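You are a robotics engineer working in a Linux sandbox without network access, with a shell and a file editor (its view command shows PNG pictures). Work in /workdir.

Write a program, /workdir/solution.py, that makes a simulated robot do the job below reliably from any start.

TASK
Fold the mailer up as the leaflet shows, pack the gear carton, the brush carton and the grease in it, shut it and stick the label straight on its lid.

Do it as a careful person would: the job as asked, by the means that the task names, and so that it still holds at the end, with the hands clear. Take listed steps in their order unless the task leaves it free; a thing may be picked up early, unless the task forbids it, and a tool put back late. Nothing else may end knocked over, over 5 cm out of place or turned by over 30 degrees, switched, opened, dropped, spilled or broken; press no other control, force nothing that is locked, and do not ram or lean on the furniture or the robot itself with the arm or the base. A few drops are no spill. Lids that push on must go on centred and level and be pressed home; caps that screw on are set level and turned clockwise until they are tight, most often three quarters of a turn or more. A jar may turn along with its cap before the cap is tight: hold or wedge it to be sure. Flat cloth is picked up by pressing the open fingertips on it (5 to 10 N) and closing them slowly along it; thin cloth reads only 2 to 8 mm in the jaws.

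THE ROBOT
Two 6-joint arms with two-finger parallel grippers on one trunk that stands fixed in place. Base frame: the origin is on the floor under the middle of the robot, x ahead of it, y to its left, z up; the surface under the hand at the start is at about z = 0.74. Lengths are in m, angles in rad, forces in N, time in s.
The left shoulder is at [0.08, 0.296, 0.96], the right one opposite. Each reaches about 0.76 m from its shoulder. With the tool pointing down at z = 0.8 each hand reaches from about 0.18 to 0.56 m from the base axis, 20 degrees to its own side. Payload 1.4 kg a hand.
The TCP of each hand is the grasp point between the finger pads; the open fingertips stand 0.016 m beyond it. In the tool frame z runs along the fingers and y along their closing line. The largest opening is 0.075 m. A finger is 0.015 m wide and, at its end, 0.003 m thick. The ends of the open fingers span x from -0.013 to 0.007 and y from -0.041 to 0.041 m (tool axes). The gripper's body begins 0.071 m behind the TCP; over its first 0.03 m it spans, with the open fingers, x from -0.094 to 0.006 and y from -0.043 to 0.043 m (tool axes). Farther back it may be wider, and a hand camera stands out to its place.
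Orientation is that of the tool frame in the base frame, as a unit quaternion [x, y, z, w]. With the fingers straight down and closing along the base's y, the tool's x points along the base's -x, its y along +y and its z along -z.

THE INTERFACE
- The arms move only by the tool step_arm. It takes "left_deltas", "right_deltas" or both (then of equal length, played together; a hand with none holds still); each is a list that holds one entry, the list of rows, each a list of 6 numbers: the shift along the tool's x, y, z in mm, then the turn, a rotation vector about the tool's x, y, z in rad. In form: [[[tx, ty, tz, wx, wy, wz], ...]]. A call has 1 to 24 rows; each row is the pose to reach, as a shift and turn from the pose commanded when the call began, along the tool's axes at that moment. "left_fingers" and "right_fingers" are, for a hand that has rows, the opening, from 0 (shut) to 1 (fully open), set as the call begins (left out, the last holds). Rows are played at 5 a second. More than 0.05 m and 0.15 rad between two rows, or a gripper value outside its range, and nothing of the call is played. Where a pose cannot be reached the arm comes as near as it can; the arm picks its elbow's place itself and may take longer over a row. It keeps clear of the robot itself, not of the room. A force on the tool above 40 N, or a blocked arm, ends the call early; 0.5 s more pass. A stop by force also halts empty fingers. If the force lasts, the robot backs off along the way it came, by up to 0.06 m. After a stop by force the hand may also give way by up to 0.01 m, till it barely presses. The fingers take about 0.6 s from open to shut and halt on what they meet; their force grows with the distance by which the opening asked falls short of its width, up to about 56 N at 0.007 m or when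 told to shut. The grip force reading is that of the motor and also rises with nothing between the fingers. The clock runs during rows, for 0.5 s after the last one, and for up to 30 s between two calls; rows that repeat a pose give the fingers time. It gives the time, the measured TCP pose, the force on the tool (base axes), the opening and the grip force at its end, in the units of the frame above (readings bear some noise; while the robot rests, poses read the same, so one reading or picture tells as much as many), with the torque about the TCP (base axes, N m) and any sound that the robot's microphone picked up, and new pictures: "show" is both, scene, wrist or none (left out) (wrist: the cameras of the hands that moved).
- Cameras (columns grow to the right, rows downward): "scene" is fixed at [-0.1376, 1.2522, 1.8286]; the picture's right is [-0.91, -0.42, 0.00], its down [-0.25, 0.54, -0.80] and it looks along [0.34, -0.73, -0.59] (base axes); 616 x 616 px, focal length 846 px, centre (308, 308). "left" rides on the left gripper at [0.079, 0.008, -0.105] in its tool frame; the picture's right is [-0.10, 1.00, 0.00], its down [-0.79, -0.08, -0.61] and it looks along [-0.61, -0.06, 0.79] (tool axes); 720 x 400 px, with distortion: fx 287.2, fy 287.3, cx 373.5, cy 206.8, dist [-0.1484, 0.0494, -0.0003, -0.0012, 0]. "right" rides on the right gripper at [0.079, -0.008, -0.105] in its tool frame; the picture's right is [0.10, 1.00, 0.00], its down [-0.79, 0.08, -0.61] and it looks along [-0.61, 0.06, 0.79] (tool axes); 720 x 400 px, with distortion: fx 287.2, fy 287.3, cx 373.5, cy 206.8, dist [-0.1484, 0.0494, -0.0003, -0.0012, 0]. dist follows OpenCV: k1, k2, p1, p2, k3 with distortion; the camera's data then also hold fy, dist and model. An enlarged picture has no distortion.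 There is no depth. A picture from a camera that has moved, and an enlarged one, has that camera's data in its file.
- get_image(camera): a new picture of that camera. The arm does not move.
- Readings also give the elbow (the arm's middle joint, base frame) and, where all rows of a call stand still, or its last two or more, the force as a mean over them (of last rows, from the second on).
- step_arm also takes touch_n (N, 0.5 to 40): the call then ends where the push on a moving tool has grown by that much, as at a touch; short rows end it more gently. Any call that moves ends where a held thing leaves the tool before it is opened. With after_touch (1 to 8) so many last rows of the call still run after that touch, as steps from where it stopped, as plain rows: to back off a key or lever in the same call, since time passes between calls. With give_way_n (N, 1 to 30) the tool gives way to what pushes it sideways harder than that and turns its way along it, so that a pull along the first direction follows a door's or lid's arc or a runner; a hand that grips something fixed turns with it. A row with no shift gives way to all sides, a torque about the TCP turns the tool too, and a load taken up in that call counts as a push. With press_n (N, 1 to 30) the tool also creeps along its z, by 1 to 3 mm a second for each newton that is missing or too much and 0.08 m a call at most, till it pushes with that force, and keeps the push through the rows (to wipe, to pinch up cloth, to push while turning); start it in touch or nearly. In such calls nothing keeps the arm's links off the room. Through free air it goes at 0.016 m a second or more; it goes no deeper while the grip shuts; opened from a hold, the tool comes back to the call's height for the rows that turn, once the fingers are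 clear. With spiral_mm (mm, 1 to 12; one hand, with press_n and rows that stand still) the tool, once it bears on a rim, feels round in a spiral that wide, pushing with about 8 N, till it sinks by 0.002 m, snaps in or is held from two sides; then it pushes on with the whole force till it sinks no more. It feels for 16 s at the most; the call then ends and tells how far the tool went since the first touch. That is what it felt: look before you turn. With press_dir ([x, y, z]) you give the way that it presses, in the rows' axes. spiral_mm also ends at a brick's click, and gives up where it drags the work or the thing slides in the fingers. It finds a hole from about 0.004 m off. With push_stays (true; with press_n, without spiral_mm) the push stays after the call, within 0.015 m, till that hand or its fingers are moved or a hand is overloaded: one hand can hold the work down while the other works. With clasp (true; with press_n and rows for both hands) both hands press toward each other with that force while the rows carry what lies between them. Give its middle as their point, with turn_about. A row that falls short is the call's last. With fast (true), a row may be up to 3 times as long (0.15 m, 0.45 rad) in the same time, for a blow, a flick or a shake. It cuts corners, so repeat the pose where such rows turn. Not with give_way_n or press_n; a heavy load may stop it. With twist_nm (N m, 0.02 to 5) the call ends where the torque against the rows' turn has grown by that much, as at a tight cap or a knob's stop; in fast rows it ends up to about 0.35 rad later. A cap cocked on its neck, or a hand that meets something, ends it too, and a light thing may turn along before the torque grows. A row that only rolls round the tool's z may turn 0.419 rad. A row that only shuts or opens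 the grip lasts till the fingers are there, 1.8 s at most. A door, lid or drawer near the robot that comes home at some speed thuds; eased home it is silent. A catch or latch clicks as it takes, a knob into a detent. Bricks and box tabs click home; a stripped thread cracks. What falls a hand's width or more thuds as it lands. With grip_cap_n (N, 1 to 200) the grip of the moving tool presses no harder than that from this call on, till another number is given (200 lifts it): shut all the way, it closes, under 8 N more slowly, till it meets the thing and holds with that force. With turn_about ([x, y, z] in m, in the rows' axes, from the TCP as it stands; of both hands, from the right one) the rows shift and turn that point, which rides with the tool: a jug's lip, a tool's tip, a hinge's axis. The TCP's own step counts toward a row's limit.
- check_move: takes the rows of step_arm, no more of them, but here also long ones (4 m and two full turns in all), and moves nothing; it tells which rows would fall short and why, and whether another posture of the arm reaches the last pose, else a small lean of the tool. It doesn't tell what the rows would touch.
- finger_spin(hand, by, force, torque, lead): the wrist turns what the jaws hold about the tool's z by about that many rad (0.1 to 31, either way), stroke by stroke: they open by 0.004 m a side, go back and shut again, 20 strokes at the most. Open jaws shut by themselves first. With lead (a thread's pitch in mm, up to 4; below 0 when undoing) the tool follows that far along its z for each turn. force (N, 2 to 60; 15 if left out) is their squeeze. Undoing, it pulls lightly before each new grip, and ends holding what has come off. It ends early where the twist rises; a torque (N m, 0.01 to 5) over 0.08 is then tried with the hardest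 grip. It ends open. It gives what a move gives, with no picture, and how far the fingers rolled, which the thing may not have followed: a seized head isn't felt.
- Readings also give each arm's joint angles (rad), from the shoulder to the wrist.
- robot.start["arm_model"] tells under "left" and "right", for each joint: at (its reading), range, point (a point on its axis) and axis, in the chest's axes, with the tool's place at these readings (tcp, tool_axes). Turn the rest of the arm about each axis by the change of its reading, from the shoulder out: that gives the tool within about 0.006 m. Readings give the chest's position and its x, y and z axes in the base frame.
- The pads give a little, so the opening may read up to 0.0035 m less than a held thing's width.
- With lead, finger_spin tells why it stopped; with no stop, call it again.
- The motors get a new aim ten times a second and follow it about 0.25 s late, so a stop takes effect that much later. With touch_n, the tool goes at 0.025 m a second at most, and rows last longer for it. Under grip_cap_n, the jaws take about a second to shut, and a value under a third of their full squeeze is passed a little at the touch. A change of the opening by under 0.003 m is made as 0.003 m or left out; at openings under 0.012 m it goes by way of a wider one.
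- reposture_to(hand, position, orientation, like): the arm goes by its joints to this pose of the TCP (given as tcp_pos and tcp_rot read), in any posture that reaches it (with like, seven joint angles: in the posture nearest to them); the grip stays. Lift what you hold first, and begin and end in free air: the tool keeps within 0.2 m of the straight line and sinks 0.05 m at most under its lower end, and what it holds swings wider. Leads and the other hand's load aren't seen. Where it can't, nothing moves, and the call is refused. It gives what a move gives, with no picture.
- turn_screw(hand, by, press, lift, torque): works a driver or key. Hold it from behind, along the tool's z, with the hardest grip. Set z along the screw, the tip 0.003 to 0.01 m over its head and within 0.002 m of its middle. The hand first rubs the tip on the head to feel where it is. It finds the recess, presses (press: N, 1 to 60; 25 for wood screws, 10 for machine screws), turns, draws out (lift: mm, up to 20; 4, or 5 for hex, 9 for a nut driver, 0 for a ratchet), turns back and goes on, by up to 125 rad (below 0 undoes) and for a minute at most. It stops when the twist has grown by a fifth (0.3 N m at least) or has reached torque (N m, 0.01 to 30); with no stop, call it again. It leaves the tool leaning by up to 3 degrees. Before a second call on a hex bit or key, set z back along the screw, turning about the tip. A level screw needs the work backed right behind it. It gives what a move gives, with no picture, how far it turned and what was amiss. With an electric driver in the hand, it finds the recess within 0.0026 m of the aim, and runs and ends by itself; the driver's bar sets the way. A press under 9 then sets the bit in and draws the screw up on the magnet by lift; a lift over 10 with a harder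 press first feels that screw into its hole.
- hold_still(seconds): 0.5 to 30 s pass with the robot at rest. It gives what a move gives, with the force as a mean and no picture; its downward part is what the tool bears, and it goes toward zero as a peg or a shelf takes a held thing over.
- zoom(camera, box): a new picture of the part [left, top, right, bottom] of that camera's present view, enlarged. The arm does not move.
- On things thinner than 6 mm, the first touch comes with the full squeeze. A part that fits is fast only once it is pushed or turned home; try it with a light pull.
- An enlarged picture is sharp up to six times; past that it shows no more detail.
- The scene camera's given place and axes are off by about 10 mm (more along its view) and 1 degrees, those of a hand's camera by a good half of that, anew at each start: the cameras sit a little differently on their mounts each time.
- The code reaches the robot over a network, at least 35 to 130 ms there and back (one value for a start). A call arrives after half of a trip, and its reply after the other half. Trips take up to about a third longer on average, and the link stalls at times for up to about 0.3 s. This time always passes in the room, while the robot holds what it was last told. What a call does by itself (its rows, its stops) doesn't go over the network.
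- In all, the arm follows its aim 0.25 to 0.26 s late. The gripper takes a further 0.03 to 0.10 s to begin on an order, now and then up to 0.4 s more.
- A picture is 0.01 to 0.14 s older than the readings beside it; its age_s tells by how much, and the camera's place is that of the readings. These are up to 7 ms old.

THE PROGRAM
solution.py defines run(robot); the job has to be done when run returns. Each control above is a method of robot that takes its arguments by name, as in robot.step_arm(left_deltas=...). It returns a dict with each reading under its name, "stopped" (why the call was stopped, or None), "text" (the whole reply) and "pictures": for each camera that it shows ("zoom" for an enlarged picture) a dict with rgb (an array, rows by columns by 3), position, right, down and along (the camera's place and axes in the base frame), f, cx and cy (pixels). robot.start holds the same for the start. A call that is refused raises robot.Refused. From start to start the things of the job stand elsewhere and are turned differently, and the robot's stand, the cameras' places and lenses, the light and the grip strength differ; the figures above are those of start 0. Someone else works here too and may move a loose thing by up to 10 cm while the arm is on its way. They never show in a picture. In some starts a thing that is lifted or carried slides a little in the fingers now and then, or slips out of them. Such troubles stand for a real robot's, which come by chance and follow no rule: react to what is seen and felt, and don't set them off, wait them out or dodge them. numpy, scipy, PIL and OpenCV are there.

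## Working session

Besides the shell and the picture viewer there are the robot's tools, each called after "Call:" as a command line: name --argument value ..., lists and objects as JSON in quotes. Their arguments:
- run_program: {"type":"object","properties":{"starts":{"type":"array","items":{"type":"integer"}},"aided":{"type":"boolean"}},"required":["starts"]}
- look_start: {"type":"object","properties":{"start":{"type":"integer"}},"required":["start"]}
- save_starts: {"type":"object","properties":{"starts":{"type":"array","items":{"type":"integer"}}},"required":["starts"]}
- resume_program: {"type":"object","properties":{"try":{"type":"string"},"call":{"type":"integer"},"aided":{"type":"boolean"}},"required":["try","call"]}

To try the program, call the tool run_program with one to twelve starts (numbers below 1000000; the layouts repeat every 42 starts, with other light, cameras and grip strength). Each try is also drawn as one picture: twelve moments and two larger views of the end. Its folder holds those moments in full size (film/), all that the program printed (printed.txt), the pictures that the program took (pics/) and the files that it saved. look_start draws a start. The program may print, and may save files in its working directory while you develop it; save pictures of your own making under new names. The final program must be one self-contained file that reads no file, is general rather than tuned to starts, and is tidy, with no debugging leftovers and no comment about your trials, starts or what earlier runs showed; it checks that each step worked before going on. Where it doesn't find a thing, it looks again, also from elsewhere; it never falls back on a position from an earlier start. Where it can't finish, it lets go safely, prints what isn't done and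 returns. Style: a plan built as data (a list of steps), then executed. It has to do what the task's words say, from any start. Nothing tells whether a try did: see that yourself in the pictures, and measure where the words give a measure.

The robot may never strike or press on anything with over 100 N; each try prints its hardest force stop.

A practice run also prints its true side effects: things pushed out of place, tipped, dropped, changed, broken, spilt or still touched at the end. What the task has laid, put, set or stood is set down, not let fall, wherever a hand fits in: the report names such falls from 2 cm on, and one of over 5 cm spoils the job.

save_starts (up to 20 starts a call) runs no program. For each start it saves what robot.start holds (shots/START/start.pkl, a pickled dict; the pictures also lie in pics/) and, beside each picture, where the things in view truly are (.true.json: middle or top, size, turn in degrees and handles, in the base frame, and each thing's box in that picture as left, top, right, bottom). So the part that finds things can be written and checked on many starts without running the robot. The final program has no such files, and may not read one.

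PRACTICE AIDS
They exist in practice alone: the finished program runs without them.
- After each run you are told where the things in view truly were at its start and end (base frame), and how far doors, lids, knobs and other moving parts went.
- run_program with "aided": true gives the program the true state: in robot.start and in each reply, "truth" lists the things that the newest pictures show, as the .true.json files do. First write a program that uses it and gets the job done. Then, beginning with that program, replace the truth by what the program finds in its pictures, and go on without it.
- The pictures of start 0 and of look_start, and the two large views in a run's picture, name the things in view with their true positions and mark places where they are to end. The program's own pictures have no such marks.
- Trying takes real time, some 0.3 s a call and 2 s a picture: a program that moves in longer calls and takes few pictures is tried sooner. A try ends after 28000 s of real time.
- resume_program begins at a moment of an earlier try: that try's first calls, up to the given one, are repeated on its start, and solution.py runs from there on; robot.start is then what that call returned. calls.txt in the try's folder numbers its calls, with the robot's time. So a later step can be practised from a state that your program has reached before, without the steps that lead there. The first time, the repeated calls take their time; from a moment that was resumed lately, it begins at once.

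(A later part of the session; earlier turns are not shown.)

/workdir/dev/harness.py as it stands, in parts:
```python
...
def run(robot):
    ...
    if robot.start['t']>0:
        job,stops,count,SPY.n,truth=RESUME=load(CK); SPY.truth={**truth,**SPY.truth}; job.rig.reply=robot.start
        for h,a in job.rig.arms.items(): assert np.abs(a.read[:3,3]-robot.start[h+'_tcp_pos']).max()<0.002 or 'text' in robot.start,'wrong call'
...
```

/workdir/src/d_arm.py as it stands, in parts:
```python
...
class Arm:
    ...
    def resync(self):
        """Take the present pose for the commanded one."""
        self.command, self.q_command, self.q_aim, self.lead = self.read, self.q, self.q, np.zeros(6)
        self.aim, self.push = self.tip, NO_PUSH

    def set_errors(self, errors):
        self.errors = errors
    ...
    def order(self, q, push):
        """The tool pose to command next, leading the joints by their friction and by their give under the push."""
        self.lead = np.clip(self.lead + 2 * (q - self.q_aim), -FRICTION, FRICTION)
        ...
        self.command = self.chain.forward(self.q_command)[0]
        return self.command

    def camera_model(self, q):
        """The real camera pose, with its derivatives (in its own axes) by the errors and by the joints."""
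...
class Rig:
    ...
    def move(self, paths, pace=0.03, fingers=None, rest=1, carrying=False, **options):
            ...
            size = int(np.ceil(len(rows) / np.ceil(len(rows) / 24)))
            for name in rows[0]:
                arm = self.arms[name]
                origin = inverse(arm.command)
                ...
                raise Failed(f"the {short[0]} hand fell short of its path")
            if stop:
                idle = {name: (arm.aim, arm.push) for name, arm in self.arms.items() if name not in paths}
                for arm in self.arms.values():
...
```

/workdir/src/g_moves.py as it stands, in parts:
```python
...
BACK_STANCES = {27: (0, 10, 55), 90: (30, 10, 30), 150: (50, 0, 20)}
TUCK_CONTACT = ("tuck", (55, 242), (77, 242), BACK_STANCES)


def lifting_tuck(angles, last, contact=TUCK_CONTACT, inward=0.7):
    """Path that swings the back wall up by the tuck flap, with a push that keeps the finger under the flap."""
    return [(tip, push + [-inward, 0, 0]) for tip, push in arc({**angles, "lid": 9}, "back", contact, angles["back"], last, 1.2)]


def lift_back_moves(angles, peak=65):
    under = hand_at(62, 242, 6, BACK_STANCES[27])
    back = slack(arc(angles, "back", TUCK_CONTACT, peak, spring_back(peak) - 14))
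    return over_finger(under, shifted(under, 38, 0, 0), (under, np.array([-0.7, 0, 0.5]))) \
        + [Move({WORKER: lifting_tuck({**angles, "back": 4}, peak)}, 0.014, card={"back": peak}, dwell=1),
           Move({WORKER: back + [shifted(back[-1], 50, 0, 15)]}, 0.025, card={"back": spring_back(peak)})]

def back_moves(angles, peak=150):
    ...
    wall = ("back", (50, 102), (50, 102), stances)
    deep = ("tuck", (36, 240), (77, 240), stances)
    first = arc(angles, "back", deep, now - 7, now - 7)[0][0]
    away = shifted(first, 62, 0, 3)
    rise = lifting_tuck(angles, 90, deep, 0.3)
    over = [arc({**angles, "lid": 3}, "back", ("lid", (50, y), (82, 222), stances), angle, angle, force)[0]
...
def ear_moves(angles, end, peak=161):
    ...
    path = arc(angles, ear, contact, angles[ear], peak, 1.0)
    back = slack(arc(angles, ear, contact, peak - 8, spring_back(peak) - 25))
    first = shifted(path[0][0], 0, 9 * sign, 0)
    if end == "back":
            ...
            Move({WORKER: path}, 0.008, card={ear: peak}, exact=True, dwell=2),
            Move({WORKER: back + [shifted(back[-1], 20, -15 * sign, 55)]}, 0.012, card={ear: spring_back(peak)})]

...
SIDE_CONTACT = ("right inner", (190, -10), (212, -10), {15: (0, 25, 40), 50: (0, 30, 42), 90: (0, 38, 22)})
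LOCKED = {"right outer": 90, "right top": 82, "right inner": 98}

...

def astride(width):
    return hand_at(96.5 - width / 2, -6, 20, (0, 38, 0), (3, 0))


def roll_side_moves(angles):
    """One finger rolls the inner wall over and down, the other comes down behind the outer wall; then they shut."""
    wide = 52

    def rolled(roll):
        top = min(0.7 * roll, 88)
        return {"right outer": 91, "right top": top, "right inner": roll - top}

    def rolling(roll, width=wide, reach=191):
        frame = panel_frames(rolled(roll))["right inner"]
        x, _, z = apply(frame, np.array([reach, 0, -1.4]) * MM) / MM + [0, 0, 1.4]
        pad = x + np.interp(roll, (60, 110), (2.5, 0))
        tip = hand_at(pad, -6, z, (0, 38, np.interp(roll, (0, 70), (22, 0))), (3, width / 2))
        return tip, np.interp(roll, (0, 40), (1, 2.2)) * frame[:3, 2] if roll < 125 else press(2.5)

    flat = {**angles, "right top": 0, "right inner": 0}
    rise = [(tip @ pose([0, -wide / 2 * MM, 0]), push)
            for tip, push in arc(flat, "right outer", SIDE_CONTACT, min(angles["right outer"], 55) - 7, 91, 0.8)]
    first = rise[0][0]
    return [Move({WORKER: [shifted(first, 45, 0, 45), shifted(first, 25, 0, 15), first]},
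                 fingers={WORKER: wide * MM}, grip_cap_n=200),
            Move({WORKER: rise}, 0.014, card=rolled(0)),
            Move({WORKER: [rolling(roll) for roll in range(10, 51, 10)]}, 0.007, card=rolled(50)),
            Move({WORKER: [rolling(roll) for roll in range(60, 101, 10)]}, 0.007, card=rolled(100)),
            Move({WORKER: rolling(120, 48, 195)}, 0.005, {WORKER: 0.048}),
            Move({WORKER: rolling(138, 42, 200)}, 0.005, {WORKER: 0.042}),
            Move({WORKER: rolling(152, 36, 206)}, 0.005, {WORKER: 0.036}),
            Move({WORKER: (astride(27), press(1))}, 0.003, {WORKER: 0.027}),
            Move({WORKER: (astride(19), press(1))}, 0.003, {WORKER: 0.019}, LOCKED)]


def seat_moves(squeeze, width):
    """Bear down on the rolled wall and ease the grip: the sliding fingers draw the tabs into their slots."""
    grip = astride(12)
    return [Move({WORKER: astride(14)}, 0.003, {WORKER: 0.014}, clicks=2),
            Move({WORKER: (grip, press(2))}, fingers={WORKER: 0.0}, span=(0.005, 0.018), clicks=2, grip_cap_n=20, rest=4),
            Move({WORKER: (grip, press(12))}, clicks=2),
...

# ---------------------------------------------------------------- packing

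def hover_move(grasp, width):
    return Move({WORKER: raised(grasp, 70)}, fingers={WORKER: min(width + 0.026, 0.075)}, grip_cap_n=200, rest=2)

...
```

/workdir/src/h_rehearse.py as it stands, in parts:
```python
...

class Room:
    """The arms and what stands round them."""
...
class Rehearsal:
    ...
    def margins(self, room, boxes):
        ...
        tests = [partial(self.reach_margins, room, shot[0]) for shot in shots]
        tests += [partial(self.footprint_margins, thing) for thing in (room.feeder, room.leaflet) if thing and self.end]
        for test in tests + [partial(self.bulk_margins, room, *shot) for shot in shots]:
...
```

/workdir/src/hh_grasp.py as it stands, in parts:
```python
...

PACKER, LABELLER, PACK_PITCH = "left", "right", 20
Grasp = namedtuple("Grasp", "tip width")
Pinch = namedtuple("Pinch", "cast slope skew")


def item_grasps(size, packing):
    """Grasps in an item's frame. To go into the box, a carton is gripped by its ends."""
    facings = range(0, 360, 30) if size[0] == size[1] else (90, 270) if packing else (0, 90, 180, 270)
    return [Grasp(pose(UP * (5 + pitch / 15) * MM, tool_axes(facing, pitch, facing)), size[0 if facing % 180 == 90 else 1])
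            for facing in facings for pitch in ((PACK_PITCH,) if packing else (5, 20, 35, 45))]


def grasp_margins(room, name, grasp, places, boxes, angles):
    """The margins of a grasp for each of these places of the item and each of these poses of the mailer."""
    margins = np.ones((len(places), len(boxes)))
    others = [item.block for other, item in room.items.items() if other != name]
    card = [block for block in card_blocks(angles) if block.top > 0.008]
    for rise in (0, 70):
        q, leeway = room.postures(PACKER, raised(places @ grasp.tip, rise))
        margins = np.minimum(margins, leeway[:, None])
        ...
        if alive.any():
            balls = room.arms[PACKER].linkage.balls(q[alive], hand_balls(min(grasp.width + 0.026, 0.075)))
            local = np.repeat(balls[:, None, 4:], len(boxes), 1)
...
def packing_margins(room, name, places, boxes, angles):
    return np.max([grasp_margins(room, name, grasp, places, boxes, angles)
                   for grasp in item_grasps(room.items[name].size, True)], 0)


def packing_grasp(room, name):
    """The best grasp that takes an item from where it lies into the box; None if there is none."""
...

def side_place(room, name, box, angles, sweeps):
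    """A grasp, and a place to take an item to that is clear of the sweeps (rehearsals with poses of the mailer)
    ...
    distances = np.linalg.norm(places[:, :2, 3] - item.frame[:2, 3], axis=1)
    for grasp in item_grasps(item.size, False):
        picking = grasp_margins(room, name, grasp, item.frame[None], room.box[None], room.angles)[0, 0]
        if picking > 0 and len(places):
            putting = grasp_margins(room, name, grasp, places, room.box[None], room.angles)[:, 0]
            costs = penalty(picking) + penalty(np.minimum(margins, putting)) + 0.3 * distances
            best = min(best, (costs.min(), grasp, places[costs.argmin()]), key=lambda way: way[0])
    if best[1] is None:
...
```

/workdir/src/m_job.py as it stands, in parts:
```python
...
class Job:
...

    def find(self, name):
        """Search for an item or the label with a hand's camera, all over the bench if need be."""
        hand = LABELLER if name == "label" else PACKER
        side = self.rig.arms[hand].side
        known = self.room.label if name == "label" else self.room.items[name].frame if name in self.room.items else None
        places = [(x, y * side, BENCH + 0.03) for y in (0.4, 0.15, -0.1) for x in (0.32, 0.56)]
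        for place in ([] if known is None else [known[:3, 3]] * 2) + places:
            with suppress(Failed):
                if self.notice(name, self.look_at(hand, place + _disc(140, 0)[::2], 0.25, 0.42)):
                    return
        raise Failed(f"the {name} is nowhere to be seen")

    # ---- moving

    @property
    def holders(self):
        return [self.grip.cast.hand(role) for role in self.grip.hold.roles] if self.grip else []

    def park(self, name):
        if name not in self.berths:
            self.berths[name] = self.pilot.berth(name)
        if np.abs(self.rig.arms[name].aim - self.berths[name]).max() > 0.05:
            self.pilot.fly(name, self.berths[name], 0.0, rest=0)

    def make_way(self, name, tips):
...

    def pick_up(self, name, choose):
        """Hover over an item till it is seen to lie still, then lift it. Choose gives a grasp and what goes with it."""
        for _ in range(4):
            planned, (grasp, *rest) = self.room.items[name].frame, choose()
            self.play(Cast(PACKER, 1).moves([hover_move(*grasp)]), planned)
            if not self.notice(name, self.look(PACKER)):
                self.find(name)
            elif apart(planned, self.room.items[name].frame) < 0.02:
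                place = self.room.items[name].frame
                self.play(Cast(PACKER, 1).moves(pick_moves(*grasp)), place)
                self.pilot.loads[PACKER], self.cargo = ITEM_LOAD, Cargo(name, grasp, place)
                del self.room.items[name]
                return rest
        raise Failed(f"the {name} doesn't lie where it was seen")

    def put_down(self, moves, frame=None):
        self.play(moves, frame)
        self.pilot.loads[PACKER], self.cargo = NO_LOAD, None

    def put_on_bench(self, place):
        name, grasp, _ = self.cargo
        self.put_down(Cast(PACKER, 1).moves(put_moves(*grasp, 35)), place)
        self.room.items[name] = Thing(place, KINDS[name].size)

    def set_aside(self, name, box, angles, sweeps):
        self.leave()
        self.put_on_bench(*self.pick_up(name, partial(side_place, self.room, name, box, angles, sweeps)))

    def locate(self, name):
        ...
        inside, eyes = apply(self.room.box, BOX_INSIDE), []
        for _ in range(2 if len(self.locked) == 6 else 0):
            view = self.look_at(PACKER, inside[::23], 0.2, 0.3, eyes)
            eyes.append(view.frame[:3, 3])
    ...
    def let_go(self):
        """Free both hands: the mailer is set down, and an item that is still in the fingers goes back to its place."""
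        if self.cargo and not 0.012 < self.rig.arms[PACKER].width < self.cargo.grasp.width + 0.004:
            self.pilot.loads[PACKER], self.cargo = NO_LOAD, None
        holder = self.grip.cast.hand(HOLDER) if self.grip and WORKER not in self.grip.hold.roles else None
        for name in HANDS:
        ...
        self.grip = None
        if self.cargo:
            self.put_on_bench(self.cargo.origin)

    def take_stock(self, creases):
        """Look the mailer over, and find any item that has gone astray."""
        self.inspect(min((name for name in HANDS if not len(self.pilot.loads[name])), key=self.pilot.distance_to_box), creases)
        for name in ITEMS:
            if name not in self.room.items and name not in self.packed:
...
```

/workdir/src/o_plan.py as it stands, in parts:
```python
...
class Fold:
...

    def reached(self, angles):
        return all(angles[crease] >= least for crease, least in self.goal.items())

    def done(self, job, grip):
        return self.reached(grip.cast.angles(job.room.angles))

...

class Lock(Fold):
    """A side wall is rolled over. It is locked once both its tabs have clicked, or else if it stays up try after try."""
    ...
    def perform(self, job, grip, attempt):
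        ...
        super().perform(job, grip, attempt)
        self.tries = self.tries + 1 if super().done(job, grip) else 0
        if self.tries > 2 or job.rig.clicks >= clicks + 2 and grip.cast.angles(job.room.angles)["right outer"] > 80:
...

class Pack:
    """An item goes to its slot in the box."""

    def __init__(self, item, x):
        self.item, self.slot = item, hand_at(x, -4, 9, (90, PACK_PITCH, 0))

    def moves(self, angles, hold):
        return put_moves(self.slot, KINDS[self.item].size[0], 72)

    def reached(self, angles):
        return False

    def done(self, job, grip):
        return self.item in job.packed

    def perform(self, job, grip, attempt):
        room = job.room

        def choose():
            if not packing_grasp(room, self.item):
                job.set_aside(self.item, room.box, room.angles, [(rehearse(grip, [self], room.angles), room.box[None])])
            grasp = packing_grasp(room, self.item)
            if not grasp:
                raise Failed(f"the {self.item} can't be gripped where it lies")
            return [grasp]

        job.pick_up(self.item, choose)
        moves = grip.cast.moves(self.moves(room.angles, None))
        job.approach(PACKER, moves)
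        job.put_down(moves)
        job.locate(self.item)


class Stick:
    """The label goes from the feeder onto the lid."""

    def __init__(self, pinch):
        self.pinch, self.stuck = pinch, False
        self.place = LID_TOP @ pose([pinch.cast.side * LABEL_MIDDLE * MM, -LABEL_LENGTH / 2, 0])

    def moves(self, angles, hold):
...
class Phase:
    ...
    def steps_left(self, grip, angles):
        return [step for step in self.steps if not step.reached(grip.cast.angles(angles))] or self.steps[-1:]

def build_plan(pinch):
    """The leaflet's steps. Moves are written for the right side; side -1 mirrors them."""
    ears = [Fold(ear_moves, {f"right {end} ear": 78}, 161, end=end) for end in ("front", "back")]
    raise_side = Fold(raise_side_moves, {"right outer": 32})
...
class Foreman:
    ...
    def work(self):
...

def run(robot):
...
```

```bash
cd /workdir; cp -r src old/src_v4; cat > /tmp/e1.py <<'E'
exec(open('/tmp/p.py').read())
D='src/d_arm.py'; G='src/g_moves.py'; H='src/h_rehearse.py'; HH='src/hh_grasp.py'; M='src/m_job.py'; O='src/o_plan.py'
# --- rows that fall short
sub(D,'''    def set_errors(self, errors):''','''    @property
    def orders(self):
        return self.command, self.q_command, self.q_aim, self.lead, self.aim, self.push

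    @orders.setter
    def orders(self, orders):
        self.command, self.q_command, self.q_aim, self.lead, self.aim, self.push = orders

    def set_errors(self, errors):''')
sub(D,'''        self.command, self.q_command, self.q_aim, self.lead = self.read, self.q, self.q, np.zeros(6)
        self.aim, self.push = self.tip, NO_PUSH
''','''        self.q_command, self.lead = self.q, np.zeros(6)
        self.orders = self.read, self.q, self.q, self.lead, self.tip, NO_PUSH
''')
sub(D,'''        """The tool pose to command next, leading''','''        """The next orders, the tool pose to command first, leading''')
sub(D,'''        return self.command

''','''        return self.orders

''')
cut(D,'''            for name in rows[0]:
''','''            if stop:
''','''            orders = {name: [self.arms[name].orders] + [self.arms[name].order(*row[name]) for row in rows[:size]] for name in paths}
            for name, (first, *others) in orders.items():
                deltas = [twist(inverse(first[0]) @ order[0]) for order in others]
                options[name + "_deltas"] = [np.round(np.array(deltas) / [MM, MM, MM, 1, 1, 1], 5).tolist()]
            reply = self.note(self.robot.step_arm(**options))
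            stop, short = reply["stopped"], dict(re.findall(r"(\\w+) hand out of reach.*?row (\\d+)", reply["text"]))
            if short and not stop:
                for name in paths:
                    self.arms[name].orders = orders[name][min(map(int, short.values())) - (name in short)]
                if any(np.abs(self.arms[name].q_aim - q).max() > 0.02 for name, (q, _) in rows[-1].items()):
                    raise Failed(f"the {min(short)} hand fell short of its path")
                break
''')
# --- back wall
cut(G,'TUCK_CONTACT = ','def lift_back_moves','''TUCK_CONTACT = ("tuck", (55, 242), (77, 242), BACK_STANCES)


def lifting_tuck(angles, last, x=55, inward=0.7):
    """Path that swings the back wall up by the tuck flap, with a push that keeps the finger under the flap.
    The steeper the flap, the lower the fingertips aim, so that its round corner stays above them."""
    path = []
    for back in np.linspace(angles["back"], last, int(np.ceil((last - angles["back"]) / 8)) + 1):
        y = np.interp(back, (27, 60), (241, 228))
        path += arc({**angles, "lid": 9}, "back", ("tuck", (x, y), (77, y), BACK_STANCES), back, back, 1.2)
    return [(tip, push + [-inward, 0, 0]) for tip, push in path]


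''')
sub(G,'''    deep = ("tuck", (36, 240), (77, 240), stances)
    first = arc(angles, "back", deep, now - 7, now - 7)[0][0]''','''    first = arc(angles, "back", TUCK_CONTACT, now - 7, now - 7)[0][0]''')
sub(G,'lifting_tuck(angles, 90, deep, 0.3)','lifting_tuck({**angles, "back": min(now, 55)}, 90, 36, 0.5)')
# --- ears
sub(G,'''    back = slack(arc(angles, ear, contact, peak - 8, spring_back(peak) - 25))
    first = shifted(path[0][0], 0, 9 * sign, 0)''','''    back = slack(arc(angles, ear, contact, peak - 8, 135 if end == "back" else spring_back(peak) - 25))
    first = shifted(path[0][0], 0, 9 * sign, 0)''')
sub(G,'''            Move({WORKER: back + [shifted(back[-1], 20, -15 * sign, 55)]}, 0.012, card={ear: spring_back(peak)})]''',
'''            Move({WORKER: back + [raised(back[-1], 55)]}, 0.012,
                 card={"right front ear": angles["right front ear"], ear: spring_back(peak)})]''')
# --- side walls
sub(G,'''LOCKED = {"right outer": 90, "right top": 82, "right inner": 98}''','''ROLLED = {"right outer": 90, "right top": 82, "right inner": 98}
LOCKED = {**ROLLED, "right front ear": 90, "right back ear": 90}''')
cut(G,'def astride(width)','# ---------------------------------------------------------------- packing','''def astride(width):
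    return hand_at(96.5 - width / 2, -6, 20, (0, 38, 0), (3, 0))


def rolled(roll):
    top = min(0.7 * roll, 88)
    return {"right outer": 91, "right top": top, "right inner": roll - top}


def rolling(roll, width=52, reach=191):
    """One open fingertip on the inner wall, which is rolled over by so many degrees."""
    frame = panel_frames(rolled(roll))["right inner"]
    x, _, z = apply(frame, np.array([reach, 0, -1.4]) * MM) / MM + [0, 0, 1.4]
    tip = hand_at(x + np.interp(roll, (60, 110), (2.5, 0)), -6, z, (0, 38, np.interp(roll, (0, 70), (22, 0))), (3, width / 2))
    return tip, np.interp(roll, (0, 40), (1, 2.2)) * frame[:3, 2] if roll < 125 else press(2.5)


def roll_flap_moves(angles):
    """One finger stands the side flap up and rolls its inner wall over."""
    roll = angles["right top"] + angles["right inner"]
    if roll < 30:
        rise = arc({**angles, **rolled(0)}, "right outer", SIDE_CONTACT, min(angles["right outer"], 55) - 7, 91, 0.8)
    else:
        rise = arc(angles, "right outer", SIDE_CONTACT[:3] + ({0: (0, 38, 10)},), min(angles["right outer"], 80) - 7, 91, 0.8)
    rise = [(tip @ pose([0, -0.026, 0]), push) for tip, push in rise]
    first, rolls = rise[0][0], np.linspace(10 if roll < 30 else roll, 100, 10)
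    return [Move({WORKER: [shifted(first, 45, 0, 45), shifted(first, 25, 0, 15), first]}, fingers={WORKER: 0.052}, grip_cap_n=200),
            Move({WORKER: rise}, 0.014, card={"right outer": 91})] \\
        + [Move({WORKER: [rolling(roll) for roll in part]}, 0.007, card=rolled(part[-1])) for part in (rolls[:5], rolls[5:])]


def catch_roll_moves(angles):
    """A rolled wall that has sprung open is stood up from outside, with the other finger beyond its edge."""
    def outside(outer):
        x, _, z = apply(panel_frames({"right outer": outer})["right outer"], np.array([142, 0, -1.4]) * MM) / MM
        return hand_at(x + 8 * np.cos(outer * DEG), -6, z, (0, 38, 0), (3, -37))

    now = min(angles["right outer"], 90)
    first = shifted(outside(now), 4, 0, 0)
    return [Move({WORKER: [raised(first, 60), first]}, 0.012, {WORKER: 0.074}, grip_cap_n=200),
            Move({WORKER: [(outside(outer), np.array([-1.2, 0, 0])) for outer in np.linspace(now, 91, 5)]}, 0.006, card=rolled(117)),
            Move({WORKER: shifted(outside(91), 7, 0, 0)}, 0.003, {WORKER: 0.06})]


def lock_side_moves(angles):
    """The fingers shut on the rolled wall till its tabs stand in their slots, then press on its top till they click."""
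    roll, grip = angles["right top"] + angles["right inner"], astride(12)
    top = hand_at(87.5, 0, 62, (0, 38, 0), CORNER)
    if angles["right outer"] > 80 and roll > 160:
        moves = [Move({WORKER: [raised(grip, 95), raised(grip, 50)]}, fingers={WORKER: 0.036}, grip_cap_n=200),
                 Move({WORKER: grip}, 0.008)]
    else:
        moves = roll_flap_moves(angles) if roll < 95 else catch_roll_moves(angles)
        moves += [Move({WORKER: rolling(*stage)}, 0.005, {WORKER: stage[1] * MM})
                  for stage in ((120, 48, 195), (138, 42, 200), (152, 36, 206))]
        moves += [Move({WORKER: (astride(27), press(1))}, 0.003, {WORKER: 0.027})]
    return moves + [Move({WORKER: (astride(19), press(1))}, 0.003, {WORKER: 0.019}, ROLLED),
                    Move({WORKER: astride(14)}, 0.003, {WORKER: 0.014}, clicks=2),
                    Move({WORKER: (grip, press(2))}, fingers={WORKER: 0.0}, clicks=2, grip_cap_n=20, rest=4),
                    Move({WORKER: grip}, fingers={WORKER: 0.024}, grip_cap_n=200, rest=2),
                    Move({WORKER: raised(grip, 54)}, 0.015),
                    Move({WORKER: raised(top, 8)}, 0.005, {WORKER: 0.003}, exact=True, clicks=2, rest=3),
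                    Move({WORKER: top}, 0.003, clicks=2)] \\
        + [Move({WORKER: (top, press(force))}, 0.005, clicks=2, rest=2) for force in (6, 11, 16)] \\
        + [Move({WORKER: [raised(top, 4), raised(top, 50)]}, 0.02)]


''')
# --- the stand
sub(H,'''class Room:''','''class Stand:
    """The robot's column, which card that juts out over the bench's edge can meet."""
    size = np.array([0.17, 0.17, 0.05])
    outline = np.array([(0.088 * np.cos(angle), 0.088 * np.sin(angle), BENCH) for angle in np.linspace(-1.6, 1.6, 17)])


class Room:''')
sub(H,'(room.feeder, room.leaflet) if','(room.feeder, room.leaflet, Stand) if')
# --- items with either hand
cut(HH,'PACKER, LABELLER','def grasp_margins','''PACKER, LABELLER, PACK_PITCH = "left", "right", 20
Grasp = namedtuple("Grasp", "hand tip width skew")
Pinch = namedtuple("Pinch", "cast slope skew")


def item_grasps(hand, size, packing):
    """Grasps in an item's frame. To go into the box, a carton is gripped by its ends.
    The jaws may come at its sides askew: it turns square to them as they shut."""
    facings = range(0, 360, 30) if size[0] == size[1] else (90, 270) if packing else (0, 90, 180, 270)
    return [Grasp(hand, pose(UP * (5 + pitch / 15) * MM, tool_axes(facing, pitch, facing)), size[int(facing % 180 != 90)],
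                  flat_pose(0, 0, skew * DEG))
            for facing in facings for pitch in ((PACK_PITCH,) if packing else (5, 20, 35, 45))
            for skew in ((0,) if size[0] == size[1] or facing % 180 else (0, -25, 25))]


''')
s=open(HH).read(); s=s.replace('room.postures(PACKER,','room.postures(grasp.hand,').replace('room.arms[PACKER].linkage.balls(q[alive], hand_balls(min(grasp.width + 0.026, 0.075)))','room.arms[grasp.hand].linkage.balls(q[alive], hand_balls(opening_for(grasp.width)))')
s=s.replace('item_grasps(room.items[name].size, True)','item_grasps(PACKER, room.items[name].size, True)'); open(HH,'w').write(s)
cut(HH,'def packing_grasp','def side_place','''def picking_margin(room, name, grasp):
    return grasp_margins(room, name, grasp, (room.items[name].frame @ grasp.skew)[None], room.box[None], room.angles)[0, 0]


''')
sub(HH,'''    for grasp in item_grasps(item.size, False):
        picking = grasp_margins(room, name, grasp, item.frame[None], room.box[None], room.angles)[0, 0]
''','''    for grasp in [grasp for hand in HANDS for grasp in item_grasps(hand, item.size, False)]:
        picking = picking_margin(room, name, grasp)
''')
sub(HH,'''+ 0.3 * distances
''','''+ 0.3 * distances + abs(heading(grasp.skew))
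''')
sub(G,'''def hover_move(grasp, width):
    return Move({WORKER: raised(grasp, 70)}, fingers={WORKER: min(width + 0.026, 0.075)}, grip_cap_n=200, rest=2)''','''def opening_for(width):
    return min(width + 0.032, 0.075)


def hover_move(grasp, width):
    return Move({WORKER: raised(grasp, 70)}, fingers={WORKER: opening_for(width)}, grip_cap_n=200, rest=2)''')
cut(M,'    def find(self, name)','    # ---- moving','''    def find(self, name):
        """Search for an item or the label: at its last place, from the scene camera, then all over the bench."""
        known = self.room.label if name == "label" else self.room.items[name].frame if name in self.room.items else None
        side = self.rig.arms[LABELLER if name == "label" else PACKER].side

        def from_hand(place):
            return self.look_at(HANDS[int(place[1] < 0)], place + _disc(140, 0)[::2], 0.25, 0.42)

        def from_scene():
            for hand in HANDS:
                self.park(hand)
            self.rig.wait(0.5)
            return self.look("scene")

        looks = [partial(from_hand, known[:3, 3])] * 2 if known is not None else []
        looks += [from_scene] + [partial(from_hand, np.array([x, y * side, BENCH + 0.03]))
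                                 for y in (0.4, 0.15, -0.1, -0.35) for x in (0.32, 0.56)]
        for look in looks:
            with suppress(Failed):
                if self.notice(name, look()):
                    return
        raise Failed(f"the {name} is nowhere to be seen")

''')
cut(M,'    def pick_up(self','    def set_aside','''    def pick_up(self, name, choose):
        """Hover over an item till it is seen to lie still, then lift it. Choose gives a grasp and what goes with it."""
        for _ in range(4):
            grasp, rest = choose()
            planned, cast = self.room.items[name].frame, Cast(grasp.hand, 1)
            self.play(cast.moves([hover_move(grasp.tip, grasp.width)]), planned @ grasp.skew)
            if not self.notice(name, self.look(grasp.hand)):
                self.find(name)
            elif apart(planned, self.room.items[name].frame) < 0.02:
                place = self.room.items[name].frame @ grasp.skew
                self.play(cast.moves(pick_moves(grasp.tip, grasp.width)), place)
                self.pilot.loads[grasp.hand], self.cargo = ITEM_LOAD, Cargo(name, grasp, place)
                del self.room.items[name]
                return rest
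        raise Failed(f"the {name} doesn't lie where it was seen")

    def unload(self):
        self.pilot.loads[self.cargo.grasp.hand], self.cargo = NO_LOAD, None

    def put_on_bench(self, place):
        name, grasp, _ = self.cargo
        self.play(Cast(grasp.hand, 1).moves(put_moves(grasp.tip, grasp.width, 35)), place)
        self.unload()
        self.room.items[name] = Thing(place, KINDS[name].size)

''')
sub(M,'self.put_on_bench(*self.pick_up(','self.put_on_bench(self.pick_up(')
sub(M,'''        for _ in range(2 if len(self.locked) == 6 else 0):
            view = self.look_at(PACKER,''','''        for _ in range(2 if len(self.locked) == 2 * len(LOCKED) else 0):
            view = self.look_at(min(HANDS, key=self.pilot.distance_to_box),''')
sub(M,'''        if self.cargo and not 0.012 < self.rig.arms[PACKER].width < self.cargo.grasp.width + 0.004:
            self.pilot.loads[PACKER], self.cargo = NO_LOAD, None
''','''        if self.cargo:
            arm = self.rig.arms[self.cargo.grasp.hand]
            if arm.width < self.cargo.grasp.width + 0.004:
                self.rig.move({arm.name: arm.aim}, fingers={arm.name: 0.0}, grip_cap_n=18, rest=6)
            if not 0.012 < arm.width < self.cargo.grasp.width + 0.004:
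                self.unload()
''')
cut(O,'class Pack:','class Stick:','''class Pack:
    """An item goes to its slot in the box."""

    def __init__(self, item, x):
        self.item, self.x = item, x

    def moves(self, angles, hold, side=1):
        return put_moves(hand_at(side * self.x, -4, 9, (90, PACK_PITCH, 0)), KINDS[self.item].size[0], 72)

    def reached(self, angles):
        return False

    def done(self, job, grip, attempt):
        return self.item in job.packed

    def way(self, room, planned):
        """The grasp, with either hand, and the moves that bring the item to its slot most easily; None if none do."""
        item, best = room.items[self.item], (np.inf, None)
        for cast in CASTS:
            moves = cast.moves(self.moves(room.angles, None, cast.side * planned.side))
            putting = max(Rehearsal(moves, room.angles).margins(room, room.box[None])[0], 0.003 * (cast == planned))
            for grasp in item_grasps(cast.worker, item.size, True):
                margin = min(putting, picking_margin(room, self.item, grasp)) - 0.002
                if margin > 0:
                    ends, _ = room.postures(grasp.hand, np.array([item.frame @ grasp.tip, room.box @ moves[0].paths[grasp.hand][0][0]]))
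                    cost = penalty(margin) + 0.15 * np.linalg.norm(np.diff(ends, axis=0) * JOINT_WEIGHTS)
                    best = min(best, (cost, (grasp, moves)), key=lambda way: way[0])
        return best[1]

    def perform(self, job, grip, attempt):
        room = job.room

        def choose():
            if not self.way(room, grip.cast):
                job.set_aside(self.item, room.box, room.angles, [(rehearse(grip, [self], room.angles), room.box[None])])
            way = self.way(room, grip.cast)
            if not way:
                raise Failed(f"the {self.item} can't be gripped where it lies")
            return way

        moves = job.pick_up(self.item, choose)
        job.approach(job.cargo.grasp.hand, moves)
        job.play(moves)
        job.unload()
        job.locate(self.item)


''')
sub(O,'''    def done(self, job, grip):
        return self.reached(grip.cast.angles(job.room.angles))''','''    def done(self, job, grip, attempt):
        """After two tries a little less will do."""
        return self.reached(grip.cast.angles(job.room.angles), 3 * max(attempt - 1, 0))''')
sub(O,'''    def reached(self, angles):
        return all(angles[crease] >= least for''','''    def reached(self, angles, short=0):
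        return all(angles[crease] >= least - short for''')
sub(O,'''    def done(self, job, grip):
        return set(''','''    def done(self, job, grip, attempt):
        return set(''')
sub(O,'''    def done(self, job, grip):
        return self.stuck''','''    def done(self, job, grip, attempt):
        return self.stuck''')
sub(O,'super().done(job, grip) else','super().done(job, grip, 0) else')
sub(O,'step.done(job, grip):','step.done(job, grip, attempt):')
sub(O,'''{f"right {end} ear": 78}, 161, end=end) for end in ("front", "back")]''','''{f"right {end} ear": 83}, 161, end=end) for end in ("front", "back")]
    ears.append(Check(ears[0]))''')
sub(O,'class Lock(Fold):','''class Check:
    """A step that is done again if the steps after it have undone it."""

    def __init__(self, step):
        self.done, self.perform = step.done, step.perform

    def moves(self, angles, hold):
        return []

    def reached(self, angles):
        return True


class Lock(Fold):''')
sub(O,'''if not step.reached(grip.cast.angles(angles))] or self.steps[-1:]''','''if not step.reached(grip.cast.angles(angles))] or self.steps''')
sub(O,'''{"lid": 60, "tuck": 88}, 116)''','''{"lid": 60, "tuck": 88}, 122)''')
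E
python3 /tmp/e1.py; grep -n "PACKER\|put_down\|packing_grasp" src/*.py dev/harness.py dev/dry.py | cut -c1-140
```

```text
src/hh_grasp.py:5:PACKER, LABELLER, PACK_PITCH = "left", "right", 20
src/hh_grasp.py:41:                   for grasp in item_grasps(PACKER, room.items[name].size, True)], 0)
src/m_job.py:109:        side = self.rig.arms[LABELLER if name == "label" else PACKER].side
src/o_plan.py:195:        Phase("pack the three items", [Pack(item, x) for item, x in zip(ITEMS, (-49, -1, 49))], workers=[PACKER], carriers
dev/dry.py:43:def cp(job,item): job.look_at(PACKER,apply(job.room.box,BOX_INSIDE[::23]),0.2,0.3); job.packed.add(item)
```

```bash
cd /workdir; python3 - <<'E'
exec(open('/tmp/p.py').read())
sub('src/o_plan.py','] or self.steps\n','] or self.steps[-1:]\n')
sub('dev/harness.py','''RESUME=load(CK);''','''RESUME=find_ck(robot.start);''')
sub('dev/harness.py','''def run(robot):
    global SPY''','''def find_ck(st):
    import glob
    for f in sorted(glob.glob('/workdir/runs/*/ck_*.pkl'),reverse=True):
        n=f.split('ck_')[1][:-4]; c=os.path.dirname(f)+'/calls.txt'
        t=[float(l.split()[1]) for l in open(c) if l.split()[0]==n] if os.path.exists(c) else []
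        if t and abs(t[0]-st['t'])<0.11:
            r=load(f); job=r[0]; say('resumed',f)
            for s in('left','right'):
                if s+' outer' in job.locked: job.locked|={s+' front ear',s+' back ear'}; job.room.angles={**job.room.angles,s+' front ear':90,s+' back ear':90}
            return r
    raise Exception('no checkpoint at t=%s'%st['t'])
def run(robot):
    global SPY''')
E
(python3 dev/dry.py 26 & python3 dev/dry.py 32; wait) 2>&1 | tail -20; for n in 26 32; do grep "^!!!!\|^## end\|aside\|put at\|Error\|File" /tmp/dry/$n/log.txt | cut -c1-150; done
```

```text
Setback at 'lift the front wall': the brush carton can't be gripped where it lies
Setback at 'pack the three items': the brush carton can't be gripped where it lies
Setback at 'pack the three items': the brush carton can't be gripped where it lies
Setback at 'pack the three items': the brush carton can't be gripped where it lies
Setback at 'pack the three items': the brush carton can't be gripped where it lies
Stopped because the brush carton can't be gripped where it lies. Not done: pack the three items, turn in the lid's right
Setback at 'lift the front wall': the brush carton can't be gripped where it lies
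Setback at 'pack the three items': the brush carton can't be gripped where it lies
Setback at 'pack the three items': the brush carton can't be gripped where it lies
Setback at 'pack the three items': the brush carton can't be gripped where it lies
Setback at 'pack the three items': the brush carton can't be gripped where it lies
Stopped because the brush carton can't be gripped where it lies. Not done: pack the three items, turn in the lid's right
  set aside gear carton 2
  put at [577 325 113]
  set aside brush carton 14
!!!! Setback at 'lift the front wall': the brush carton can't be gripped where it lies
  set aside brush carton 348
!!!! Setback at 'pack the three items': the brush carton can't be gripped where it lies
  set aside brush carton 351
!!!! Setback at 'pack the three items': the brush carton can't be gripped where it lies
  set aside brush carton 354
!!!! Setback at 'pack the three items': the brush carton can't be gripped where it lies
  set aside brush carton 357
!!!! Setback at 'pack the three items': the brush carton can't be gripped where it lies
!!!! Stopped because the brush carton can't be gripped where it lies. Not done: pack the three items, turn in the lid's right wing, turn in the lid's 
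## end call 359 t 683 pics 83 cpu 59 real 60
  set aside brush carton 2
!!!! Setback at 'lift the front wall': the brush carton can't be gripped where it lies
  set aside brush carton 397
!!!! Setback at 'pack the three items': the brush carton can't be gripped where it lies
  set aside brush carton 400
!!!! Setback at 'pack the three items': the brush carton can't be gripped where it lies
  set aside brush carton 403
!!!! Setback at 'pack the three items': the brush carton can't be gripped where it lies
  set aside brush carton 406
!!!! Setback at 'pack the three items': the brush carton can't be gripped where it lies
!!!! Stopped because the brush carton can't be gripped where it lies. Not done: pack the three items, turn in the lid's right wing, turn in the lid's 
## end call 407 t 814 pics 94 cpu 72 real 72
```

```bash
cd /workdir; dev/build.sh "SETBACKS=[2]; REAL_LIMIT=900"; python3 - <<'E'
exec(open('dev/rooms.py').read())
for n in (26,32):
    R,B,L=true_room(n); R.box=B; name='brush carton'; it=R.items[name]
    print(n,R.leaflet.frame[:2,3])
    out=[]
    for h in HANDS:
      for facing in range(0,360,90):
        for pitch in (-30,-20,0,20,35,45):
          for roll in (-15,0,15):
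            for skew in (0,-25,25):
              g=Grasp(h,pose(UP*8*MM,tool_axes(facing)@turn([roll*DEG,0,0])@turn([0,-pitch*DEG,0])),0.034 if facing%180==0 else 0.05,flat_pose(0,0,skew*DEG))
              T=it.frame@g.skew@g.tip
              q,lee=R.postures(h,np.array([T,raised(T,70)]))
              if np.isfinite(q).all():
                b=R.arms[h].linkage.balls(q,hand_balls(0.06)); out.append((picking_margin(R,name,g),h,facing,pitch,roll,skew,lee.round(3),least_gaps(TRUNK,b[:,2:]).round(3),R.gaps(b).round(3)))
    for o in sorted(out,key=lambda o:-o[0])[:8]: print(o)
E
```

```text
26 [0.87 0.12]
(np.float64(0.021320506930351257), 'left', 0, 45, 15, -25, array([0.04, 0.04]), array([0.22, 0.22], dtype=float32), array([0.02, 0.09], dtype=float32))
(np.float64(-0.008188299834728241), 'left', 270, 45, -15, 25, array([0.04, 0.03]), array([0.22, 0.22], dtype=float32), array([0.02, 0.08], dtype=float32))
(np.float64(-0.008357180924119302), 'left', 0, 45, 15, 0, array([ 0.01, -0.01]), array([0.22, 0.21], dtype=float32), array([0.02, 0.09], dtype=float32))
(np.float64(-0.013358939439058304), 'left', 270, 45, -15, 0, array([0.02, 0.01]), array([0.22, 0.22], dtype=float32), array([0.02, 0.08], dtype=float32))
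(np.float64(-0.013525691243261265), 'left', 270, 45, 0, 25, array([ 0.  , -0.01]), array([0.22, 0.22], dtype=float32), array([0.02, 0.08], dtype=float32))
(np.float64(-0.03228033025187145), 'left', 180, -30, -15, 0, array([-0.03, -0.03]), array([0.22, 0.21], dtype=float32), array([0.04, 0.09], dtype=float32))
(np.float64(-0.04191858279526537), 'left', 90, -30, 15, 0, array([-0.04, -0.04]), array([0.23, 0.22], dtype=float32), array([0.04, 0.08], dtype=float32))
(np.float64(-0.10088765541794074), 'left', 180, -30, -15, -25, array([-0.1, -0.1]), array([0.22, 0.22], dtype=float32), array([0.04, 0.1 ], dtype=float32))
32 [0.69 0.04]
(np.float64(0.03525671735405922), 'left', 0, -30, 0, 25, array([0.1 , 0.06]), array([0.04, 0.04], dtype=float32), array([0.04, 0.04], dtype=float32))
(np.float64(0.035178929567337036), 'left', 0, -30, 0, 0, array([0.09, 0.05]), array([0.04, 0.04], dtype=float32), array([0.04, 0.04], dtype=float32))
(np.float64(0.0350252240896225), 'left', 0, -30, -15, 25, array([0.08, 0.04]), array([0.04, 0.04], dtype=float32), array([0.04, 0.04], dtype=float32))
(np.float64(0.0350252240896225), 'left', 0, -30, 15, 0, array([0.09, 0.06]), array([0.04, 0.04], dtype=float32), array([0.04, 0.04], dtype=float32))
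(np.float64(0.028409041464328766), 'left', 0, -30, 15, -25, array([0.08, 0.04]), array([0.04, 0.03], dtype=float32), array([0.04, 0.03], dtype=float32))
(np.float64(0.027942635118961334), 'left', 0, -20, 15, -25, array([0.1 , 0.07]), array([0.03, 0.03], dtype=float32), array([0.03, 0.03], dtype=float32))
(np.float64(0.02722112089395523), 'left', 0, -30, 0, -25, array([0.08, 0.05]), array([0.04, 0.03], dtype=float32), array([0.04, 0.03], dtype=float32))
(np.float64(0.02722112089395523), 'right', 0, -30, 0, -25, array([0.05, 0.05]), array([0.04, 0.03], dtype=float32), array([0.04, 0.03], dtype=float32))
```

Call:
resume_program --try "070_start0" --call 685 --aided true

```text
start 0: the program ran to its end; ended at 1605 s after 90 calls; force stops 0; side effects: none; picture: runs/072_start0/film.png
truly, at the start (base frame, m): mailer middle [0.377, 0.004, 0.741], turned -104.0 degrees; gear carton middle [0.301, 0.287, 0.75], turned -97.0 degrees; mailer inside top [0.381, 0.003, 0.743], turned -104.0 degrees; brush carton middle [0.638, 0.302, 0.749], turned 142.0 degrees; grease middle [0.419, 0.329, 0.75], turned 54.0 degrees; label middle [0.46, -0.302, 0.815], turned -61.0 degrees; mailer right outer wall middle [0.347, -0.114, 0.741], turned to -0.0 degrees (shut 90.0, open 0.0); mailer right front ear middle [0.267, -0.086, 0.741], turned to -0.0 degrees (shut 90.0, open 0.0); mailer right wall top middle [0.339, -0.146, 0.741], turned to 0.0 degrees (shut 90.0, open 0.0); mailer right inner wall middle [0.331, -0.177, 0.741], turned to 0.0 degrees (shut 90.0, open 0.0); mailer left front ear middle [0.323, 0.136, 0.741], turned to -0.0 degrees (shut 90.0, open 0.0); mailer right back ear middle [0.43, -0.127, 0.741], turned to 0.0 degrees (shut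 90.0, open 0.0); mailer front wall middle [0.294, 0.025, 0.741], turned to 0.0 degrees (shut 90.0, open 0.0); mailer left inner wall middle [0.423, 0.185, 0.741], turned to 0.0 degrees (shut 90.0, open 0.0); mailer left wall top middle [0.415, 0.155, 0.741], turned to 0.0 degrees (shut 90.0, open 0.0); mailer back wall middle [0.46, -0.017, 0.741], turned to -0.0 degrees (shut 90.0, open 0.0)
truly, at the end (base frame, m): mailer middle [0.32, 0.024, 0.741], turned -93.0 degrees; gear carton middle [0.32, -0.019, 0.753], turned -179.0 degrees; brush carton middle [0.316, 0.03, 0.752], turned -1.0 degrees; grease middle [0.312, 0.082, 0.753], turned 6.0 degrees; label middle [0.46, -0.302, 0.815], turned -61.0 degrees; mailer back wall middle [0.375, 0.022, 0.771], turned to 91.3 degrees (shut 90.0, open 0.0); mailer tuck flap middle [0.264, 0.027, 0.857], turned to 57.9 degrees (shut 90.0, open 0.0); mailer lid middle [0.331, 0.024, 0.833], turned to 51.5 degrees (shut 90.0, open 0.0); mailer right back ear middle [0.346, -0.067, 0.769], turned to 89.5 degrees (shut 90.0, open 0.0); mailer left inner wall middle [0.324, 0.111, 0.772], turned to 98.0 degrees (shut 90.0, open 0.0); mailer left lid wing middle [0.321, 0.107, 0.816], turned to 88.2 degrees (shut 90.0, open 0.0); mailer left wall top middle [0.324, 0.114, 0.8], turned to 81.2 degrees (shut 90.0, open 0.0); mailer right inner wall middle [0.316, -0.062, 0.772], turned to 98.6 degrees (shut 90.0, open 0.0); mailer left outer wall middle [0.324, 0.118, 0.771], turned to 89.6 degrees (shut 90.0, open 0.0); mailer right lid wing middle [0.314, -0.058, 0.816], turned to 87.9 degrees (shut 90.0, open 0.0); mailer right wall top middle [0.315, -0.066, 0.8], turned to 80.6 degrees (shut 90.0, open 0.0)
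truly, parts that move: mailer right outer wall turns from 90 (shut) to 0 (open) degrees: -0 at the start, -0.2 to 90.4 on the way, 89.6 at the end; mailer right front ear turns from 90 (shut) to 0 (open) degrees: -0 at the start, -9.6 to 162.3 on the way, 89.5 at the end; mailer right wall top turns from 90 (shut) to 0 (open) degrees: 0 at the start, -0.3 to 99.3 on the way, 80.6 at the end; mailer right inner wall turns from 90 (shut) to 0 (open) degrees: 0 at the start, 0 to 110.7 on the way, 98.6 at the end; mailer left front ear turns from 90 (shut) to 0 (open) degrees: -0 at the start, -9.6 to 160.6 on the way, 89.5 at the end; mailer right back ear turns from 90 (shut) to 0 (open) degrees: 0 at the start, -30.5 to 151.6 on the way, 89.5 at the end; mailer front wall turns from 90 (shut) to 0 (open) degrees: 0 at the start, 0 to 139.4 on the way, 90.3 at the end; mailer left inner wall turns from 90 (shut) to 0 (open) degrees: 0 at the start, 0 to 108.5 on the way, 98 at the end
Setback at 'tuck the flap in': the card doesn't stay as it should
Setback at 'tuck the flap in': the card doesn't stay as it should
```

```bash
cd /workdir; cut -c1-170 runs/072_start0/log.txt | head -64
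```

```text
resumed /workdir/runs/070_start0/ck_685.pkl
## tuck the flap in | call 685 t 1419 pics 0 cpu 2 real 0
  take L-1 Backstop 685
   measure [687, 688] [358 22 7] moved[-0.4 0.6 0.1] 0.3s sc 240 ag 0.86 err[0.3 0.3 -0.3] 
     . 689 R [-0 91 31] m[0 2 -1] F[0 -0 0] w42.5 back=91 lid=38 rbe=90 lbe=90 tuck=38 ri=99 rw=88 rt=80 ro=90 li=98 box[-0.6 -0.4 -0.1]
     . 690 R [0 88 30] m[-0 -3 0] F[0 -1 1] w42.5  box[-0.2 -1.4 -0.3]
  do curl_tuck_moves  L-1 Backstop try 0 690
     . 692 L [12 -87 137] m[2 4 2] F[0 0 -0] w0.0 front=90 box[-0.3 -1.3 -0.4]
     . 693 L [11 -76 99] m[3 7 2] F[1 3 -2] w0.0 tuck=67 lid=41 lw=88 box[-0.6 -2.7 -0.6]
     . 693 R [-0 85 32] m[0 -1 -2] F[-0 -2 -0] w42.2  box[-0.6 -2.7 -0.6]
     . 694 L [11 -49 73] m[3 1 3] F[0 3 -0] w0.0 tuck=111 lid=39 rfe=90 lt=81 box[-0.6 -2.7 -0.6]
     . 694 R [-0 85 32] m[0 -0 -2] F[0 -3 -0] w42.2  box[-0.6 -2.7 -0.6]
     . 696 L [13 -96 160] m[1 2 2] F[0 0 0] w0.0 tuck=61 box[-0.5 -2.4 -0.7]
     . 696 R [0 86 32] m[-0 -2 -2] F[0 -1 0] w42.5  box[-0.5 -2.4 -0.7]
   measure [698, 699, 700] [356 22 7] moved[0.5 -2.4 -0.6] 1.1s sc 193 ag 0.75 err[0.9 0.5 -0.1] tuck=62(61)
  do tuck_in_moves  L-1 Backstop try 0 700
     . 702 L [5 -28 156] m[1 3 2] F[1 1 -0] w57.6  box[-0.9 -0.5 0.1]
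     . 703 L [6 -29 129] m[-0 0 2] F[-1 -0 1] w57.6 tuck=63 lid=51 box[-1.1 -0.6 -0.0]
     . 703 R [-1 88 32] m[0 -1 -2] F[0 -1 -0] w42.5  box[-1.1 -0.6 -0.0]
     . 704 L [8 8 120] m[-2 -18 -15] F[1 3 -3] w57.4 lid=57 tuck=60 box[-0.7 -5.0 -1.1]
     . 704 R [-1 79 32] m[-1 8 -2] F[-1 -3 -1] w42.0  box[-0.7 -5.0 -1.1]
     . 705 L [11 10 112] m[-6 -22 -23] F[3 4 -5] w53.2 lid=60 box[-0.8 -6.0 -1.0]
     . 705 R [0 80 29] m[-2 7 1] F[-0 -3 -0] w42.0  box[-0.8 -6.0 -1.0]
     . 706 L [8 -3 88] m[-2 -19 -12] F[-1 -1 -2] w46.2 lid=78 box[-1.2 -9.0 -2.0]
     . 706 R [1 76 30] m[-2 11 -0] F[-1 -1 -1] w42.2  box[-1.2 -9.0 -2.0]
     . 707 L [7 -53 129] m[-0 1 2] F[-1 -0 1] w46.2 lid=49 box[-1.7 -10.3 -2.5]
     . 707 R [-2 85 30] m[1 2 -0] F[0 0 0] w42.5  box[-1.7 -10.3 -2.5]
   measure [709, 710, 711] [347 23 4] moved[-2.0 -9.1 -2.5] 0.7s sc 220 ag 0.82 err[0.2 1.0 -0.4] lid=45(46) tuck=64(61)
  do tuck_in_moves  L-1 Backstop try 1 711
     . 713 L [5 -37 139] m[1 2 3] F[-0 -0 1] w58.3 lid=46 box[-0.2 -0.8 0.5]
     . 714 L [4 -36 112] m[1 1 2] F[-1 1 -0] w58.3 lid=60 box[-0.2 -0.8 0.5]
     . 714 R [-2 89 28] m[-1 7 2] F[-0 -0 0] w42.5  box[-0.2 -0.8 0.5]
     . 715 L [8 11 117] m[-2 -18 -13] F[-0 2 -0] w58.3 lid=59 box[-0.1 -3.8 -1.0]
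     . 715 R [-2 81 29] m[-2 15 1] F[0 -3 -0] w42.0  box[-0.1 -3.8 -1.0]
     . 716 L [9 11 103] m[-3 -21 -14] F[-1 -0 0] w53.2 lid=66 box[0.1 -4.8 -1.0]
     . 716 R [-0 79 28] m[-3 16 2] F[-0 -2 -1] w42.2  box[0.1 -4.8 -1.0]
     . 717 L [5 -2 84] m[1 -18 -8] F[-1 -1 -1] w46.2 lid=81 box[-0.7 -6.4 -1.6]
     . 717 R [-0 79 27] m[-3 17 3] F[-0 -1 -0] w42.5  box[-0.7 -6.4 -1.6]
     . 718 L [7 -52 130] m[-1 3 1] F[0 0 -0] w46.2 tuck=58 lid=49 box[-0.6 -5.8 -1.5]
     . 718 R [-4 92 29] m[0 4 1] F[0 0 0] w42.5  box[-0.6 -5.8 -1.5]
   measure [720, 721, 722] [341 22 2] moved[0.7 -5.8 -1.7] 0.6s sc 205 ag 0.80 err[1.3 0.1 -0.1] lid=47(49) tuck=57(58)
  do tuck_in_moves  L-1 Backstop try 2 722
     . 724 L [5 -44 139] m[0 4 1] F[2 2 -1] w58.3  box[-1.3 -0.1 0.1]
     . 725 L [5 -41 112] m[1 1 1] F[1 1 -1] w58.3 tuck=60 lid=59 box[-1.3 -0.1 0.1]
     . 725 R [-6 93 28] m[-1 8 2] F[0 -0 0] w42.5  box[-1.3 -0.1 0.1]
     . 726 L [8 15 116] m[-2 -18 -12] F[-0 1 0] w58.1  box[-0.7 -1.4 -0.4]
     . 726 R [-4 83 26] m[-3 18 4] F[0 -2 0] w42.2  box[-0.7 -1.4 -0.4]
     . 727 L [7 15 104] m[-2 -23 -14] F[-1 -0 -0] w53.0 lid=66 box[-1.1 -2.4 -0.4]
     . 727 R [-3 82 26] m[-4 20 4] F[-0 -2 -0] w42.2  box[-1.1 -2.4 -0.4]
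     . 728 L [4 -1 83] m[2 -16 -7] F[-1 -1 -2] w46.0 lid=82 box[-1.5 -3.7 -0.9]
     . 728 R [-4 80 26] m[-3 21 4] F[-0 -0 -0] w42.5  box[-1.5 -3.7 -0.9]
     . 729 L [6 -49 130] m[0 3 1] F[1 1 -1] w46.0 lid=50 box[-1.5 -3.7 -0.9]
     . 729 R [-7 97 28] m[0 5 2] F[1 -0 1] w42.5  box[-1.5 -3.7 -0.9]
   measure [731, 732, 733] [338 22 2] moved[-0.8 -3.2 -0.8] 0.4s sc 205 ag 0.83 err[0.7 0.9 0.2] lid=50(50) tuck=60(59)
!!!! Setback at 'tuck the flap in': the card doesn't stay as it should
  let go 733
     . 734 R [142 131 118] m[-1 3 2] F[0 0 1] w42.5 lfe=90 box[-0.7 -0.9 -0.2]
   measure [736, 737] [338 23 2] moved[-0.5 -0.1 0.0] 0.5s sc 237 ag 0.87 err[0.2 0.8 0.2] lid=49(50) tuck=61(59)
  take L-1 Backstop 737
   measure [739, 740] [338 23 2] moved[-0.6 0.1 0.1] 0.1s sc 225 ag 0.87 err[-0.4 0.9 0.3] 
     . 741 R [1 93 28] m[-1 -0 2] F[0 -0 1] w41.8  box[0.4 -0.6 -0.1]
     . 742 R [0 87 29] m[-0 -3 1] F[0 -1 1] w41.6  box[0.2 -1.7 -0.6]
  do tuck_in_moves  L-1 Backstop try 0 742
     . 744 L [5 -44 132] m[1 3 2] F[0 1 -0] w58.3  box[0.4 -1.6 -0.3]
```

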